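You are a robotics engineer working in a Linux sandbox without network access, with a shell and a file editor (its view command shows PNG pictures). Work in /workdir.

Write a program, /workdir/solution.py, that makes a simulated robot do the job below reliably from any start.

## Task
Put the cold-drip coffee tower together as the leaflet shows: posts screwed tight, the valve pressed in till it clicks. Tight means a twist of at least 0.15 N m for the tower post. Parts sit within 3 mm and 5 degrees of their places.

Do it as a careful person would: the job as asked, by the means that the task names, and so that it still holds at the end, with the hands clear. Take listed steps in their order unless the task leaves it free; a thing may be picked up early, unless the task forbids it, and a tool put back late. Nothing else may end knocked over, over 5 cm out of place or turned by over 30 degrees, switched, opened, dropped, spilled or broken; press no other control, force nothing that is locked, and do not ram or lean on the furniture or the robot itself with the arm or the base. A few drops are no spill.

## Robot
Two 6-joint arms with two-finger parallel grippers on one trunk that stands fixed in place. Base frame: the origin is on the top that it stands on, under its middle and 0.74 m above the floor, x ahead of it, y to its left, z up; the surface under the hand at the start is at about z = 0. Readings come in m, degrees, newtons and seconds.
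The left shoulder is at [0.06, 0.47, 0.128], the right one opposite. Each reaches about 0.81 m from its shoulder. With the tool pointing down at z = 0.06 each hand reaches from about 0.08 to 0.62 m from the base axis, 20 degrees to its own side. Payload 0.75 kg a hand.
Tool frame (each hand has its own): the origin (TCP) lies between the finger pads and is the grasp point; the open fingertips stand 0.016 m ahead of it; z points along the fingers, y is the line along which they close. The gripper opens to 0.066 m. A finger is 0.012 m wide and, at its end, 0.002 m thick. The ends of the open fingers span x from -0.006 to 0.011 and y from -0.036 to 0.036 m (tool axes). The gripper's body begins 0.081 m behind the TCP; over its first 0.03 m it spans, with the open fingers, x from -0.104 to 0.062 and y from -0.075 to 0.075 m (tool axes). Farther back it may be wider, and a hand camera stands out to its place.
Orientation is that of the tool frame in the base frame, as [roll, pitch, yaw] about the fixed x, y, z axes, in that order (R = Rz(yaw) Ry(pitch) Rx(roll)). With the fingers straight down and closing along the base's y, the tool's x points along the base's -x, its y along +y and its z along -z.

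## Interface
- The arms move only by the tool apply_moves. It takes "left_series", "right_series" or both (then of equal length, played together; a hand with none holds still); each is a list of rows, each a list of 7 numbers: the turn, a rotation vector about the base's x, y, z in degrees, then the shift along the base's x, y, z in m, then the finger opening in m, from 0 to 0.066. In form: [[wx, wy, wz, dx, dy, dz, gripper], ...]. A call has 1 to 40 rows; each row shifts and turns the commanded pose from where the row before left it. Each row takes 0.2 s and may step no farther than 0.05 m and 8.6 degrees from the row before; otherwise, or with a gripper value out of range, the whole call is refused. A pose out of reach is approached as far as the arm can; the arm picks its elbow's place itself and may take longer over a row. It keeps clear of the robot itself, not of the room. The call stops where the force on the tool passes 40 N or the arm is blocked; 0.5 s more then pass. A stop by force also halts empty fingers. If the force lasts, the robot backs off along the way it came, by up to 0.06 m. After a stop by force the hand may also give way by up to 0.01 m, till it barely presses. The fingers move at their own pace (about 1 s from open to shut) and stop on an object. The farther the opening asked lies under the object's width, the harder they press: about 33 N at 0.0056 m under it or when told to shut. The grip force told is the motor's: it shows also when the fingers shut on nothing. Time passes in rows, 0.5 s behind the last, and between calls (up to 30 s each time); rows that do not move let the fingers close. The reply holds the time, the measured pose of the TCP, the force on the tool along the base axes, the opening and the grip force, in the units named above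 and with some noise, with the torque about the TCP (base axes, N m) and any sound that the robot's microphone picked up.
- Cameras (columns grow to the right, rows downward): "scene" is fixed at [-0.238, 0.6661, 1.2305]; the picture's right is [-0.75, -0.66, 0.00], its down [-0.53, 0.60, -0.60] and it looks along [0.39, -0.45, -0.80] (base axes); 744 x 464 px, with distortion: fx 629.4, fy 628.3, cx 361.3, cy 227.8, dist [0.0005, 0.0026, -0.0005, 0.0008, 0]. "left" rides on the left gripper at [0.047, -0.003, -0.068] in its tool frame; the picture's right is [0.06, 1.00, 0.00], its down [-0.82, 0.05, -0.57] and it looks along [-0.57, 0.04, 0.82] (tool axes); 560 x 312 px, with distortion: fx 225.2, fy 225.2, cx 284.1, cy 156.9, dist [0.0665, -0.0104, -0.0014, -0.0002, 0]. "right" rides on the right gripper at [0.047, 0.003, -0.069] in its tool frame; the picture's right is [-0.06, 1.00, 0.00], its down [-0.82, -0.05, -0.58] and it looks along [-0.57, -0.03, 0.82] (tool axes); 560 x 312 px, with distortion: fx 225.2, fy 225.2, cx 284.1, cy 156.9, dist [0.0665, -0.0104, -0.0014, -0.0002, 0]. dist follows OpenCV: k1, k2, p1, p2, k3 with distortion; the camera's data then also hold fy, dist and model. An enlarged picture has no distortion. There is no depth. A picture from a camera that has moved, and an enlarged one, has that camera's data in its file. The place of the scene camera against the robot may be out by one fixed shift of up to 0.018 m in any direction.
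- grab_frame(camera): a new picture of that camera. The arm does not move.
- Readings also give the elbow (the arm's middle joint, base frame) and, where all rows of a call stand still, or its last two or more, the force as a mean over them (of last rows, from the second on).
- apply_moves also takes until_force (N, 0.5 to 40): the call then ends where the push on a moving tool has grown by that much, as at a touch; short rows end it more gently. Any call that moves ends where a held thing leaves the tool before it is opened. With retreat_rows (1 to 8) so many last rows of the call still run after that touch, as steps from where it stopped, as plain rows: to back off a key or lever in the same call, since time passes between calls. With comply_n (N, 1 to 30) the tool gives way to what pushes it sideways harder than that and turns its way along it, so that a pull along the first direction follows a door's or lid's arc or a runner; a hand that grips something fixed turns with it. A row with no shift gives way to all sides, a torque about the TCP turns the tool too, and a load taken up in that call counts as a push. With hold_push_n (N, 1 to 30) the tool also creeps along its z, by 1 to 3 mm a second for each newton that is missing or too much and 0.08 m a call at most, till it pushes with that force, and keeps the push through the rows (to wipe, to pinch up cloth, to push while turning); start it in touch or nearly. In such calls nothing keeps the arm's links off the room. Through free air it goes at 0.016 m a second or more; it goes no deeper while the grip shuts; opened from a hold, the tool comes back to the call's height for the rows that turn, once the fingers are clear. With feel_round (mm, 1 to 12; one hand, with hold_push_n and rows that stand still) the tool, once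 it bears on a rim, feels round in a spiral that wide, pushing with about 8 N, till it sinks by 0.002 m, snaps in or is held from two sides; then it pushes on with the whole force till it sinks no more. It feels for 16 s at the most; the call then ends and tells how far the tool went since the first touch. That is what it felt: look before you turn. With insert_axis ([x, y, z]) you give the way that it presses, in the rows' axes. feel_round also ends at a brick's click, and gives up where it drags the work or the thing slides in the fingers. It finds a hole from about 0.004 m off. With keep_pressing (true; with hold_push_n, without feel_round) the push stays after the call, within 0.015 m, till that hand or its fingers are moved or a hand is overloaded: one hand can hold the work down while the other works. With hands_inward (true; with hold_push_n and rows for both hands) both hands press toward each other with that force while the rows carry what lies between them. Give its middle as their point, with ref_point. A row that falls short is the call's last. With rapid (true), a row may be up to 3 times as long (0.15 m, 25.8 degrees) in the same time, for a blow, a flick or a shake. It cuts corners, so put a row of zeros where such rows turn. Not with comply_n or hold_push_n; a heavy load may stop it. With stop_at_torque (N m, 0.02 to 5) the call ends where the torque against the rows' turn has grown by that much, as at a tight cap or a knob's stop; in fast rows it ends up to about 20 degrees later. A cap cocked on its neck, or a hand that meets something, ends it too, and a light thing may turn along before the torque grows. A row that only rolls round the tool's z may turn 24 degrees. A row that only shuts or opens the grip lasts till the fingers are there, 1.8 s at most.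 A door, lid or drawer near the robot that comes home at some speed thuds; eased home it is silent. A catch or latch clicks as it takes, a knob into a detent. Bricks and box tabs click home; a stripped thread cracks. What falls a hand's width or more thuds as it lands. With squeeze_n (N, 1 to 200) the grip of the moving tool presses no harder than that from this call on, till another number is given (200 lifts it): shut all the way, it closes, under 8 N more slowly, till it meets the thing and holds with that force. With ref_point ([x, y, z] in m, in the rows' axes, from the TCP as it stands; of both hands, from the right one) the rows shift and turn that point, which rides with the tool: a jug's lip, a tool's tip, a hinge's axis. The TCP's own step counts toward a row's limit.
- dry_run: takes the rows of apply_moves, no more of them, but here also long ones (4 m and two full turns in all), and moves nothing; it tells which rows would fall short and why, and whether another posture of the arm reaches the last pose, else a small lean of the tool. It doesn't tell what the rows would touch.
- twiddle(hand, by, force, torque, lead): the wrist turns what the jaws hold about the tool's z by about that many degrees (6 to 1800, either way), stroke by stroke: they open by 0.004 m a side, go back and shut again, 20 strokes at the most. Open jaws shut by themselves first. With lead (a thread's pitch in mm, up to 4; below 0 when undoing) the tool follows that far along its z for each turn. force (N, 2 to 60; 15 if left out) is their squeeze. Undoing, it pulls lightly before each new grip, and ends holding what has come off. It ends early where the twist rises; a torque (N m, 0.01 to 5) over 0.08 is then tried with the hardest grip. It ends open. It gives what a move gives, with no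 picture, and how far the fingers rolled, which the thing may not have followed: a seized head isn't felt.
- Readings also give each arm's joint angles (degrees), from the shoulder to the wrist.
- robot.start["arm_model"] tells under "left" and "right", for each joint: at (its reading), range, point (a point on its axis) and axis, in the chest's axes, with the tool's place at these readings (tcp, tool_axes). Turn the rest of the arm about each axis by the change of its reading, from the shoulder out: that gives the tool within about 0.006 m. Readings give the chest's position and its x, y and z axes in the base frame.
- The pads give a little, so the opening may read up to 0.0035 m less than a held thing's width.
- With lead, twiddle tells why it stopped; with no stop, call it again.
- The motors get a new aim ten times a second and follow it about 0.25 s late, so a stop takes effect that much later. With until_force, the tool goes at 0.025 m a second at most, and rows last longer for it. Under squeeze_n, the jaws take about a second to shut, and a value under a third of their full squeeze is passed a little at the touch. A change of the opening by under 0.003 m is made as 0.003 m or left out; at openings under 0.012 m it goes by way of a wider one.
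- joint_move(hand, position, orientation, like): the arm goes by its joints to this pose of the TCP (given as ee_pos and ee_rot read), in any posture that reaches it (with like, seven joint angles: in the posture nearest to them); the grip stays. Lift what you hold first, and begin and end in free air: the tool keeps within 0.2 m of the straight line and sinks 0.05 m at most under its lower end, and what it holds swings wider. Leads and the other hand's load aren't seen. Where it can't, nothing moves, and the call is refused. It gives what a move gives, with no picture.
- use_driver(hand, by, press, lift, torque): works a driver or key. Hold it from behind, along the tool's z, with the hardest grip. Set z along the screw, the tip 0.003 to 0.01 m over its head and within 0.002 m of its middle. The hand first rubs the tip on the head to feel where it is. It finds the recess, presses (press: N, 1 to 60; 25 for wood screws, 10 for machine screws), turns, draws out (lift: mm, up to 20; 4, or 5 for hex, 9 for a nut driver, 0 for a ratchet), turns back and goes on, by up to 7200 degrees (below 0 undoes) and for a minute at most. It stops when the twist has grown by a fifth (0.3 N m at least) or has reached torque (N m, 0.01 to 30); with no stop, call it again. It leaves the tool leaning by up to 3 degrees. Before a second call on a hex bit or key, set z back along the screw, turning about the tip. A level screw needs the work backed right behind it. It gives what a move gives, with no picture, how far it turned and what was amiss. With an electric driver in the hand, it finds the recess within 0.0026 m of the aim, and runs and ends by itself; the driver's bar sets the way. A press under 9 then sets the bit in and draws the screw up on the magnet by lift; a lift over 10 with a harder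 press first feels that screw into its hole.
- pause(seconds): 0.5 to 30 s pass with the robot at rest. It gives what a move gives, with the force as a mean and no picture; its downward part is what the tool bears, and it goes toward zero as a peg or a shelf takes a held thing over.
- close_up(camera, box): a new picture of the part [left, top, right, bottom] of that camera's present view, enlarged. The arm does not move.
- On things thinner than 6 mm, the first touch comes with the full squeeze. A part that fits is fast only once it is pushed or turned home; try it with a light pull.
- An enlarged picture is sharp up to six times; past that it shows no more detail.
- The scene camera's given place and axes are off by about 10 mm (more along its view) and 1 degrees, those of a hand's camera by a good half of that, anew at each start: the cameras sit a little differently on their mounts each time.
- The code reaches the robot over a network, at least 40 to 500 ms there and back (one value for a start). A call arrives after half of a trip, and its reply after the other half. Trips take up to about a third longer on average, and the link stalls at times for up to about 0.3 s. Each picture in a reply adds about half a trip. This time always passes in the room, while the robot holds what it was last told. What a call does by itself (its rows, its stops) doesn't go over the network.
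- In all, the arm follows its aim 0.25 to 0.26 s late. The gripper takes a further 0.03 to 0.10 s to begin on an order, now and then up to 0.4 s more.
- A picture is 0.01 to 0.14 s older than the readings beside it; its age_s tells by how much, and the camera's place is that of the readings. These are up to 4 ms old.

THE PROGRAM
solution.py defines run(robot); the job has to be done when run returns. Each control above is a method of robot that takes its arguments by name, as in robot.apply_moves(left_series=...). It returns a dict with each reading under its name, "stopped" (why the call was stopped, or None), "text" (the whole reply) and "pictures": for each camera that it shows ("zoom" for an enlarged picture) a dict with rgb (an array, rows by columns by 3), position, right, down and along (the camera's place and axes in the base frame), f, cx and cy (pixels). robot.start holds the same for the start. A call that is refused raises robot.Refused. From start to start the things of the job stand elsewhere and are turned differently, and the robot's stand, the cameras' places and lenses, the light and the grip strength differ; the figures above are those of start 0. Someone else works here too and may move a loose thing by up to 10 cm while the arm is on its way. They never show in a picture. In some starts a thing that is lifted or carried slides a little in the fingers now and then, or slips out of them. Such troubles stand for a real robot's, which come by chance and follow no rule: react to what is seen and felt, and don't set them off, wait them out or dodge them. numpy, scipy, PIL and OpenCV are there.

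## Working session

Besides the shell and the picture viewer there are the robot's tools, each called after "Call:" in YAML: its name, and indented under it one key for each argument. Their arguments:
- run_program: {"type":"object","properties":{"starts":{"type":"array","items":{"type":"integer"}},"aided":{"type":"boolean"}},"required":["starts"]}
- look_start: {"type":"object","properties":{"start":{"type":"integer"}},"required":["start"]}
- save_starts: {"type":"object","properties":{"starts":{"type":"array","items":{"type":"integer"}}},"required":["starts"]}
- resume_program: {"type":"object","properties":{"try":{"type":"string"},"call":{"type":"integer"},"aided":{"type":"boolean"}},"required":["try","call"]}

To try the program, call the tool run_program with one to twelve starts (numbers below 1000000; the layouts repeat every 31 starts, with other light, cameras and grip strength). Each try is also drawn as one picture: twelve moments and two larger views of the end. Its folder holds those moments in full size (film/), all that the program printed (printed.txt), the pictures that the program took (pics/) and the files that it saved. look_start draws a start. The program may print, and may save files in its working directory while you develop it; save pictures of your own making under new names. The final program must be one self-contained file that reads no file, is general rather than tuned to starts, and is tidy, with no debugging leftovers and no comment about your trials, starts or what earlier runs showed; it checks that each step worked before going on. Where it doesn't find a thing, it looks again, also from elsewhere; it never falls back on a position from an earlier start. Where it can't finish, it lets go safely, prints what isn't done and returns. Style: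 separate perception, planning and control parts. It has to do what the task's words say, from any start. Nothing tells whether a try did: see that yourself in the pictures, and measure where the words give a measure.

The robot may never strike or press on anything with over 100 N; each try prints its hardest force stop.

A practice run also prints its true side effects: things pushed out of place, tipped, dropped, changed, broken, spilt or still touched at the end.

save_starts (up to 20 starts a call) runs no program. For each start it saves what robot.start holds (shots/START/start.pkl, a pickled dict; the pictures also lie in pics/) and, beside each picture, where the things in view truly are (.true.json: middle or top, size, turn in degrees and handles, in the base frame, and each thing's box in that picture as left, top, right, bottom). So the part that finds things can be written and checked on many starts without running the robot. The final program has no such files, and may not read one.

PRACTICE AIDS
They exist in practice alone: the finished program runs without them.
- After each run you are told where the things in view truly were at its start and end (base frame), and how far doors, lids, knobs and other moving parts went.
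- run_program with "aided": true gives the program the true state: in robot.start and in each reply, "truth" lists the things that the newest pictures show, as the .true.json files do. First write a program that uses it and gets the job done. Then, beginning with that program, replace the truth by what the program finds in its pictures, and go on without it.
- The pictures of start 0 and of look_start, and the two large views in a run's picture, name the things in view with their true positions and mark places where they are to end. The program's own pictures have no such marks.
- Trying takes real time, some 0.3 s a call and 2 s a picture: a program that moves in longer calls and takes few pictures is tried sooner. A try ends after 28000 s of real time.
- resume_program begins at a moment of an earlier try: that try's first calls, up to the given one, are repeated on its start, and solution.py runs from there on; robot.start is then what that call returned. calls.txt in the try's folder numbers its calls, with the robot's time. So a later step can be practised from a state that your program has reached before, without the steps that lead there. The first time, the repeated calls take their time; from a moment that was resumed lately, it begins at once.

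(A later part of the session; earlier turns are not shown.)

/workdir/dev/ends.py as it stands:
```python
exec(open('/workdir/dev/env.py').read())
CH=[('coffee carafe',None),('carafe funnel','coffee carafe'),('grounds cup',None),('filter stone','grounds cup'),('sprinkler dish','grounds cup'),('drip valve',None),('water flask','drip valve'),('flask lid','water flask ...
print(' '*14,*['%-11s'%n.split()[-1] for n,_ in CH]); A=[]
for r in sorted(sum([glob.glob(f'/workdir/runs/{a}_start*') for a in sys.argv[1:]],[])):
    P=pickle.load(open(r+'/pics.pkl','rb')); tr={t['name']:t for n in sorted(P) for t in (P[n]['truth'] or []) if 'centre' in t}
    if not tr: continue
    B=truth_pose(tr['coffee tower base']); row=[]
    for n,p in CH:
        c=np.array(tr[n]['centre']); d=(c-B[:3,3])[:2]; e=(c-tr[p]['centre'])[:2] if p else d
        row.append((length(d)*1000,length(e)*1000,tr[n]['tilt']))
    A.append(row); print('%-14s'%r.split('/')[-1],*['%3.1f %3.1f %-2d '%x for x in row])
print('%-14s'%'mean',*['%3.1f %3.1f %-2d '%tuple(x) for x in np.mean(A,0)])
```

View /workdir/runs/029_start44/film.png

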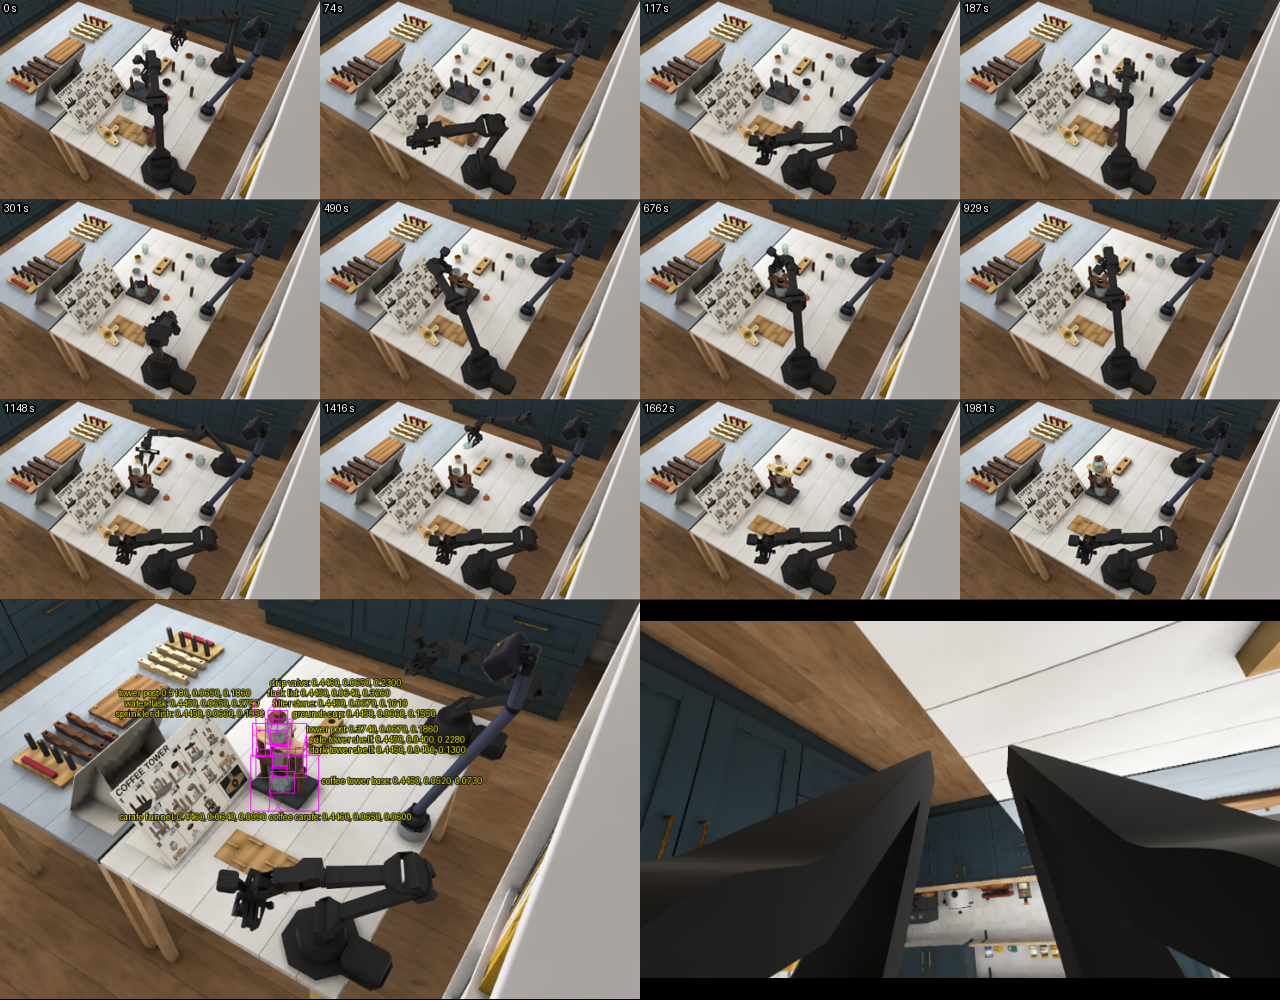

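```bash
cd /workdir && python3 dev/ends.py 027 028 2>&1 | tail -22; cat src/75_hand.py
```

```text
               carafe      funnel      cup         stone       dish        valve       flask       lid        
027_start3     0.8 0.8 0   1.7 1.0 0   0.7 0.7 0   0.6 1.0 0   1.6 1.0 0   1.5 1.5 0   1.5 0.0 0   3.4 2.0 0  
027_start31    1.2 1.2 0   1.2 0.0 0   0.5 0.5 0   1.1 1.4 0   1.2 1.0 0   1.2 1.2 0   2.1 1.0 0   1.2 1.0 0  
027_start32    0.9 0.9 0   0.9 0.0 0   0.4 0.4 0   1.3 1.0 0   1.1 1.4 0   0.9 0.9 0   0.7 1.4 0   1.3 1.0 0  
027_start33    0.2 0.2 0   1.2 1.0 0   0.2 0.2 0   0.8 1.0 0   0.2 0.0 0   0.8 0.8 0   0.8 0.0 0   2.1 1.4 0  
027_start35    0.8 0.8 0   0.8 0.0 0   0.7 0.7 0   0.6 1.0 0   0.7 0.0 0   0.7 0.7 0   0.7 0.0 0   0.8 1.0 0  
027_start36    0.7 0.7 0   0.4 1.0 0   1.7 1.7 0   1.2 1.0 0   1.7 0.0 0   0.4 0.4 0   1.2 1.0 0   0.4 1.0 0  
027_start37    0.7 0.7 0   0.7 1.4 0   1.6 1.6 0   1.6 1.0 0   2.5 1.4 0   0.7 0.7 0   0.7 1.0 0   0.7 1.0 0  
027_start38    0.5 0.5 0   1.1 1.4 0   0.5 0.5 0   0.5 1.0 0   1.1 1.4 0   0.5 0.5 0   1.1 1.0 0   2.0 1.0 0  
027_start39    1.3 1.3 0   1.3 0.0 0   0.9 0.9 0   1.7 1.0 0   1.8 1.0 0   0.6 0.6 0   1.7 1.4 0   2.7 1.0 0  
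027_start40    1.1 1.1 0   1.1 0.0 0   1.9 1.9 0   2.8 1.0 0   1.7 1.0 0   0.3 0.3 0   1.0 1.0 0   1.0 0.0 0  
028_start41    0.6 0.6 0   2.0 1.4 0   0.7 0.7 0   0.6 1.0 0   0.8 1.0 0   546.8 546.8 180  344.7 282.0 0   348.0 449.2 0  
028_start42    1.1 1.1 0   1.1 0.0 0   1.2 1.2 0   1.2 0.0 0   1.2 0.0 0   1.2 1.2 0   1.2 0.0 0   0.9 2.0 0  
028_start43    0.9 0.9 0   1.9 1.4 0   2.0 2.0 0   1.6 1.0 0   1.3 1.0 0   325.6 325.6 180  197.3 280.2 0   475.3 369.8 0  
028_start44    1.3 1.3 0   1.3 0.0 0   1.3 1.3 0   209.0 209.1 1   199.5 198.3 0   320.9 320.9 0   506.3 459.4 0   509.0 115.9 0  
028_start45    0.7 0.7 0   0.7 0.0 0   243.0 243.0 0   255.6 92.0 0   456.7 242.5 0   403.5 403.5 0   304.4 108.0 0   354.9 304.8 0  
028_start46    0.5 0.5 0   1.3 1.0 0   0.6 0.6 0   0.5 1.0 0   0.5 1.0 0   0.6 0.6 0   1.4 1.0 0   1.9 2.0 0  
028_start47    1.2 1.2 0   1.2 0.0 0   206.4 206.4 0   505.0 308.6 0   320.7 239.9 0   362.1 362.1 0   195.4 176.6 23  338.1 269.9 0  
028_start48    1.1 1.1 0   0.5 1.0 0   1.1 1.1 0   0.5 1.0 0   1.1 1.0 0   1.1 1.1 0   1.1 0.0 0   2.0 1.4 0  
028_start49    1.0 1.0 0   0.4 1.0 0   1.0 1.0 0   0.4 1.0 0   1.4 1.4 0   0.4 0.4 0   0.4 0.0 0   1.6 1.4 0  
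028_start50    1.5 1.5 0   1.6 1.0 0   0.6 0.6 0   1.5 1.0 0   0.7 1.0 0   0.6 0.6 0   0.7 1.0 0   0.7 0.0 0  
mean           0.9 0.9 0   1.1 0.6 0   23.3 23.3 0   49.4 31.3 0   49.9 34.8 0   98.5 98.5 18  78.2 65.8 1   102.4 76.3 0  
class Hand:
    """One arm at work: it moves by the world's calibration and keeps the world up to date."""
    IN_GRIP = np.array([2 * MM, 0.7 * MM, 2 * MM, 2 * DEG, 4 * DEG, 2 * DEG])
    NUDGED = doubt(1.5, 1.5, 1, 1.5)
    TOUCH, HARD_PUSH = 8.0, 34.0
    TIGHT = 0.2
    SHUT = 3 * MM
    TRIALS = np.array([(0, 0), (0, 0), (2, 0), (-1, 1.7), (-1, -1.7), (1.5, 2.6), (-3, 0), (1.5, -2.6)]) * MM

    def __init__(self, world, name):
        self.world, self.name = world, name
        self.arm, self.flaws = Arm(world.link, name), world.flaws[name]
        self.grasp = None
        self.parking = at_waist(FOLDED[1], 0)

    @property
    def tool(self):
        return self.world.tool(self.name)

    @property
    def held(self):
        return self.world.held_by(self.name)

    @property
    def parked(self):
        return np.abs(self.arm.q - self.parking).max() < 3 * DEG

    def room(self, *but, caution=1):
        return Room(self.world, self.name, but, caution=caution)

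    # Moving

    def travel(self, q, margin=20 * MM):
        """Goes to a posture by a free path; where there is none that keeps the margin, by a closer and slower one."""
        room, load = self.room(), self.held and (self.held.shape, self.held.local)
        for share in (1, 0.55, 0.25):
            if (path := route(room, self.arm.q, q, self.arm.opening, load, share * margin)) is not None:
                return self.arm.follow(path, 0.05 + 0.15 * share)
        raise Trouble(f"the {self.name} arm has no free path")

    def travel_to(self, tool):
        self.travel(self.flaws.readings(tool))

    def glide(self, tool, speed=0.06, free=True):
        """Moves the tool in a straight line."""
        nudge = nudge_between(self.tool, tool)
        count = int(max(length(nudge[:3]) / 0.015, length(nudge[3:]) / (5 * DEG))) + 1
        self.follow(nudged_many(self.tool, np.outer(np.arange(1, count + 1) / count, nudge)), speed, free)

    def follow(self, tools, speed, free):
        q = self.flaws.readings(tools)
        steps = np.abs(np.diff(q, axis=0, prepend=self.arm.q[None]))
        if not np.all((q > JOINT_RANGE[:, 0]) & (q < JOINT_RANGE[:, 1]) & (steps < 60 * DEG)):
            raise Trouble(f"the {self.name} arm can't go straight on")
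        self.arm.follow([q], speed, free)

    def settle(self, tool, within=0.7 * MM):
        """Glides to a pose and corrects what is left over."""
        for _ in range(5):
            self.glide(tool)
            error = nudge_between(self.tool, tool)
            if length(error[:2]) < within and abs(error[Z]) < 2.5 * MM and length(error[3:]) < 0.5 * DEG:
                return

    def rise(self, height):
        """Goes straight up, by the height or as far as the arm reaches."""
        tools = shift(z=np.linspace(height, 0, 8, endpoint=False)) @ self.tool
        within_reach = tools[np.isfinite(strain(self.flaws.readings(tools), 5 * DEG))]
        if len(within_reach):
            self.glide(within_reach[0], 0.08)

    def swing(self, axis, angle, start=None):
        """Turns the hand about the z of a pose, from where it is or should be."""
        start = self.tool if start is None else start
        if length(nudge_between(axis @ turn(Y, np.pi), start, True)[3:]) < 3 * DEG:
            self.arm.roll(-angle)
        else:
            spins = np.linspace(0, angle, int(abs(angle) / (4 * DEG)) + 2)[1:]
            self.follow(axis @ turn(Z, spins) @ inverse(axis) @ start, 0.2, False)

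    def park(self):
        if not self.parked:
            self.travel(self.parking)

    def recover(self):
        """Gets the hand clear after a trouble; a thing that has left the fingers counts as lost."""
        if self.arm.grip == 0:
            self.arm.set_grip(0)
            if self.held and self.arm.opening < self.SHUT:
                self.world.lose(self.held)
            elif not self.held and self.arm.opening > self.SHUT:
                self.arm.set_grip(self.arm.opening + 0.01)
        if self.tool[Z, 3] < 0.36 and not self.parked:
            self.rise(0.05)

    # Looking

    def look(self, *things, around=()):
        """Looks at the things past the fingertips; returns the shot and the verdicts."""
        tips = carry(self.tool, np.array([[0, -0.5, 0], [0, 0.5, 0]]) * (self.arm.opening + 0.02) + FINGERTIP * UP)
        return self.world.look(self.name, things, [tips, *around])

    def look_from_afar(self, target, distance, seen_from, points=None, steepness=58):
        """Photographs the target from a posture unlike those listed, and lists that too; None if there is none."""
        world, other = self.world, OTHER_HAND[self.name]
        blockers = [(thing.shape, world.pose(thing)) for thing in world.placed()
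                    if thing.shape.distance(carry(inverse(world.pose(thing)), target[None]))[0] > 0.03]
        blockers += FIXTURES + arm_shapes(world.links(other), world.link.opening(other))
        q = viewpoint(self.room(), target, distance, steepness, blockers, seen_from)
        if q is None:
            return None
        self.travel(q, Room.FAR)
        if self.arm.opening < 0.05:
            self.arm.set_grip(FULLY_OPEN)
        seen_from.append(q)
        return world.photograph(self.name, points)

    def look_on(self, thing, support):
        """Looks from the side at a thing that the other hand holds over its support, and makes way again."""
        world, pose = self.world, self.world.pose(thing)
        points = carry(pose, np.vstack([thing.shape.skin, 0.06 * np.eye(3), -0.06 * np.eye(3)]))
        if shot := self.look_from_afar(pose[:3, 3], 0.24, [], points, steepness=30):
            world.review(shot, [support, thing])
        self.park()
        return [shot] if shot else []

    # Taking and letting go

    def sight(self, thing):
        """Makes sure that a thing is still where it was; else it counts as lost."""
        world = self.world
        world.loosen_on_table(world.root(thing), 1.5 if thing.seated else 4)
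        shot, _ = self.look(thing)
        if thing.seated and not world.verify([shot], thing.bearer):
            world.verify([shot, world.look("scene", world.tower(thing))[0]], thing.bearer)
        verdict = world.observe(shot, thing)
        if verdict is None:
            verdict = world.look("scene", [thing])[1][thing]
        if not verdict and not world.look_harder([shot], thing, self.NUDGED):
            world.lose(thing)
            raise Trouble(f"the {thing.shape.name} is not where it was")
        return shot

    def reach(self, thing, grasp, pose):
        """Brings the open fingers round a thing, looking again and again on the way. `pose` gives the thing's spin."""
        def pinching():
            return nudged(pose, nudge_between(pose, self.world.pose(thing), thing.shape.round)) @ grasp.tool

        self.arm.set_grip(grasp.opening)
        standoffs = pinching() @ shift(z=-STANDOFF * np.array([2.4, 2, 1.6, 1.3, 1]))
        self.travel_to(standoffs[first_easy(self.room().cost(standoffs, grasp.opening), 0.2)])
        self.world.observe_fingers(self.sight(thing))
        self.settle(pinching() @ shift(z=-STANDOFF), 1.5 * MM)
        self.sight(thing)
        room = self.room(thing, caution=0.5)
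        if not np.isfinite(way_costs(room, pinching()[None], grasp.opening, True)[0]):
            if not np.isfinite(way_costs(room, pinching()[None], grasp.release, True)[0]):
                raise Trouble(f"there is no room to take the {thing.shape.name} this way")
            self.arm.set_grip(grasp.release)
        self.settle(pinching() @ shift(z=-0.016))
        if self.look(thing)[1][thing] is False:
            self.sight(thing)
        for within in (3.5 * MM, 5 * MM):
            self.glide(pinching(), 0.04, free=False)
            if self.arm.push > self.TOUCH:
                break
            if length(nudge_between(self.tool, pinching())[:3]) < within:
                return
        self.glide(self.tool @ shift(z=-STANDOFF))
        raise Trouble(f"the fingers met something on the way to the {thing.shape.name}")

    def take(self, thing, grasp):
        world = self.world
        self.reach(thing, grasp, levelled(thing.shape, world.pose(thing)))
        self.pinch(thing, grasp)
        pose = world.pose(thing)
        aside = carry(inverse(self.tool) @ pose, grasp.point[None])[0, Y]
        world.assume(thing, shift(*-aside * self.tool[:3, Y]) @ pose, self.IN_GRIP, self.name, grasp.point)
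        self.grasp = grasp

    def pinch(self, thing, grasp):
        opening = self.arm.grip
        self.arm.set_grip(0)
        if not self.has(grasp):
            self.arm.set_grip(opening)
            self.glide(self.tool @ shift(z=-STANDOFF))
            raise Trouble(f"the fingers missed the {thing.shape.name}")

    def has(self, grasp):
        return -4.5 * MM < self.arm.opening - grasp.width < 2 * MM

    def inspect(self):
        """Finds out how the held thing lies in the fingers now; returns the shots that it took."""
        world, thing = self.world, self.held
        if self.arm.opening < self.SHUT:
            raise Trouble(f"the {thing.shape.name} has slipped out")
        world.loosen(thing, self.IN_GRIP)
        shots, verdicts = [], []
        for look in (lambda: self.look(thing), lambda: world.look("scene", [thing])):
            shot, verdict = look()
            shots.append(shot)
            verdicts.append(verdict[thing])
            if verdict[thing] or world.look_harder([shot], thing, self.IN_GRIP):
                return shots
        if False in verdicts or not self.has(self.grasp):
            raise Trouble(f"the {thing.shape.name} can't be made out in the hand")
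        return shots

    def let_go(self):
        thing = self.held
        self.arm.set_grip(max(self.grasp.release, self.arm.opening + 6 * MM))
        self.world.assume_loose(thing, self.world.pose(thing), 6, spin=6)
        self.rise(0.05)

    # Setting down

    def aim(self, goal, height):
        """The tool pose that brings the held thing to a height over its goal."""
        pose = self.world.pose(self.held)
        nudge = nudge_between(pose, shift(z=height) @ goal, self.held.shape.round)
        return nudged(pose, nudge) @ inverse(self.held.local)

    def height_over(self, goal):
        return self.world.pose(self.held)[Z, 3] - goal[Z, 3]

    def bring(self, seat, overhead):
        """Carries the held thing to well over its seat; returns the height at which it is to be let go."""
        world, thing = self.world, self.held
        for goal in placements(self.room(caution=0.4), thing, self.grasp, seat.pose(world), seat)[:4]:
            heights = np.linspace(max(overhead - goal[Z, 3], seat.depth + 0.02), seat.depth + 0.01, 8)
            tools = shift(z=heights) @ goal @ inverse(thing.local)
            try:
                self.travel_to(tools[first_easy(strain(self.flaws.readings(tools)), 1)])
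            except Interrupted:
                raise
            except Trouble:
                continue
            return goal[Z, 3] - seat.pose(world)[Z, 3]
        raise Trouble(f"the {thing.shape.name} can't be set down as it is held")

    def insert(self, seat, drop, helper):
        """Lines the held thing up with its seat and lowers it.

        Where it catches, the helping hand looks on, and it is tried again, also a little to the side.
        """
        world, thing, tower = self.world, self.held, self.world.root(seat.support)
        self.inspect()
        if self.height_over(seat.pose(world)) > seat.depth + 0.03:
            self.glide(self.aim(seat.pose(world), self.height_over(seat.pose(world))))
        for trial, aside in enumerate(self.TRIALS):
            self.glide(self.aim(seat.pose(world), seat.depth + 8 * MM))
            shots = [*self.inspect(), world.look("scene", [thing, seat.support])[0]]
            if trial % 3 == 1 or not world.verify(shots, seat.support):
                shots += helper.look_on(thing, seat.support)
            if world.verify(shots, seat.support) is False:
                raise Trouble("the tower is not where it was")
            goal = shift(*aside) @ seat.pose(world)
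            self.settle(self.aim(goal, seat.depth + 3 * MM), 0.5 * MM)
            self.lower(goal, seat.depth, drop or -seat.proud - 0.015)
            self.inspect()
            if seat.takes(world, thing, drop):
                if thing.shape.round and not (drop or seat.proud):
                    toward_axis = (world.pose(tower) - seat.pose(world))[:2, 3] / 2
                    self.glide(self.aim(shift(*toward_axis) @ goal, self.height_over(goal) + 0.3 * MM), 0.03, False)
                return
            self.rise(seat.depth + 4 * MM - self.height_over(goal))
            world.loosen_on_table(tower, 1.5)
        raise Trouble(f"the {thing.shape.name} doesn't go into its place")

    def put_down(self, rest):
        """Sets the held thing on the table, by feel."""
        self.bring(replace(rest, drops=(0, 4 * MM, 8 * MM)), 0.07)
        self.settle(self.aim(rest.local, 0.03), 2 * MM)
        self.lower(rest.local, 0, -0.02)
        self.let_go()

    def lower(self, goal, depth, until):
        """Lowers the held thing in short steps, till it is at this height or something bears it."""
        wanted = self.height_over(goal)
        while wanted > until:
            wanted = max(wanted - (8 * MM if 10 * MM < wanted < depth - 4 * MM else 3 * MM), until)
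            self.glide(self.aim(goal, wanted), 0.03, free=False)
            if self.arm.push > self.TOUCH:
                return

    # Fastening

    def screw(self, post, stroke):
        """Turns a post down, stroke by stroke, till its thread has run out and the wrist has felt it tight."""
        def axis():
            return shift(*self.world.pose(post)[:3, 3])

        self.reach(post, stroke.entry, axis())
        self.glide(axis() @ stroke.grasp.tool)
        lean, limit = stroke.grasp.lean * DEG, max(post.turned, THREAD) + 400 * DEG
        spin, firm = 0.0, 0
        while post.turned < THREAD + 70 * DEG + lean or (firm < 2 and post.turned < limit):
            self.swing(axis(), stroke.back - spin, axis() @ turn(Z, spin) @ stroke.grasp.tool)
            self.world.loosen(post, doubt(0.2, 1, 0.2, 1))
            self.sight(post)
            self.settle(axis() @ turn(Z, stroke.back) @ stroke.grasp.tool)
            self.pinch(post, stroke.grasp)
            sweep = min(stroke.sweep, max(THREAD - post.turned, 0) + 45 * DEG)
            firm += self.wind(post, axis(), sweep, self.TIGHT * np.cos(lean))
            spin = stroke.back - sweep
            self.arm.set_grip(stroke.grasp.opening)
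        self.swing(axis(), -spin, axis() @ turn(Z, spin) @ stroke.grasp.tool)
        self.glide(axis() @ stroke.entry.tool)
        self.glide(self.tool @ shift(z=-STANDOFF))
        if not firm:
            raise Trouble("the post doesn't get tight")

    def wind(self, post, axis, sweep, tight):
        """Turns a pinched post, briskly while it runs free; tells whether it was felt to be tight."""
        firm = False
        while sweep > 0:
            piece = min(sweep, np.clip(THREAD - 40 * DEG - post.turned, 15 * DEG, 110 * DEG))
            self.swing(axis, -piece)
            sweep, post.turned = sweep - piece, post.turned + piece
            firm |= post.turned > THREAD - 45 * DEG and self.arm.twist > tight
        return firm

    def press(self, thing, tool):
        """Presses on a thing with the shut fingers at this pose, ever harder, till a click is heard."""
        link, before = self.world.link, self.world.centre(thing)
        self.arm.set_grip(0)
        self.travel_to(shift(z=0.03) @ tool)
        self.world.loosen(thing, doubt(1, 1.5, 1, 1))
        self.sight(thing)
        tool = shift(*self.world.centre(thing) - before) @ tool
        self.settle(shift(z=0.014) @ tool)
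        self.glide(shift(z=0.006) @ tool, 0.03, free=False)
        clicks, depth = link.clicks, -0.004
        while link.clicks == clicks and self.arm.push < self.HARD_PUSH and depth < 0.07:
            self.arm.strain_toward(self.flaws.readings(shift(z=-depth) @ tool))
            depth += np.interp(self.arm.push, (15, self.HARD_PUSH), (2.5 * MM, 1 * MM))
        self.rise(0.04)
```

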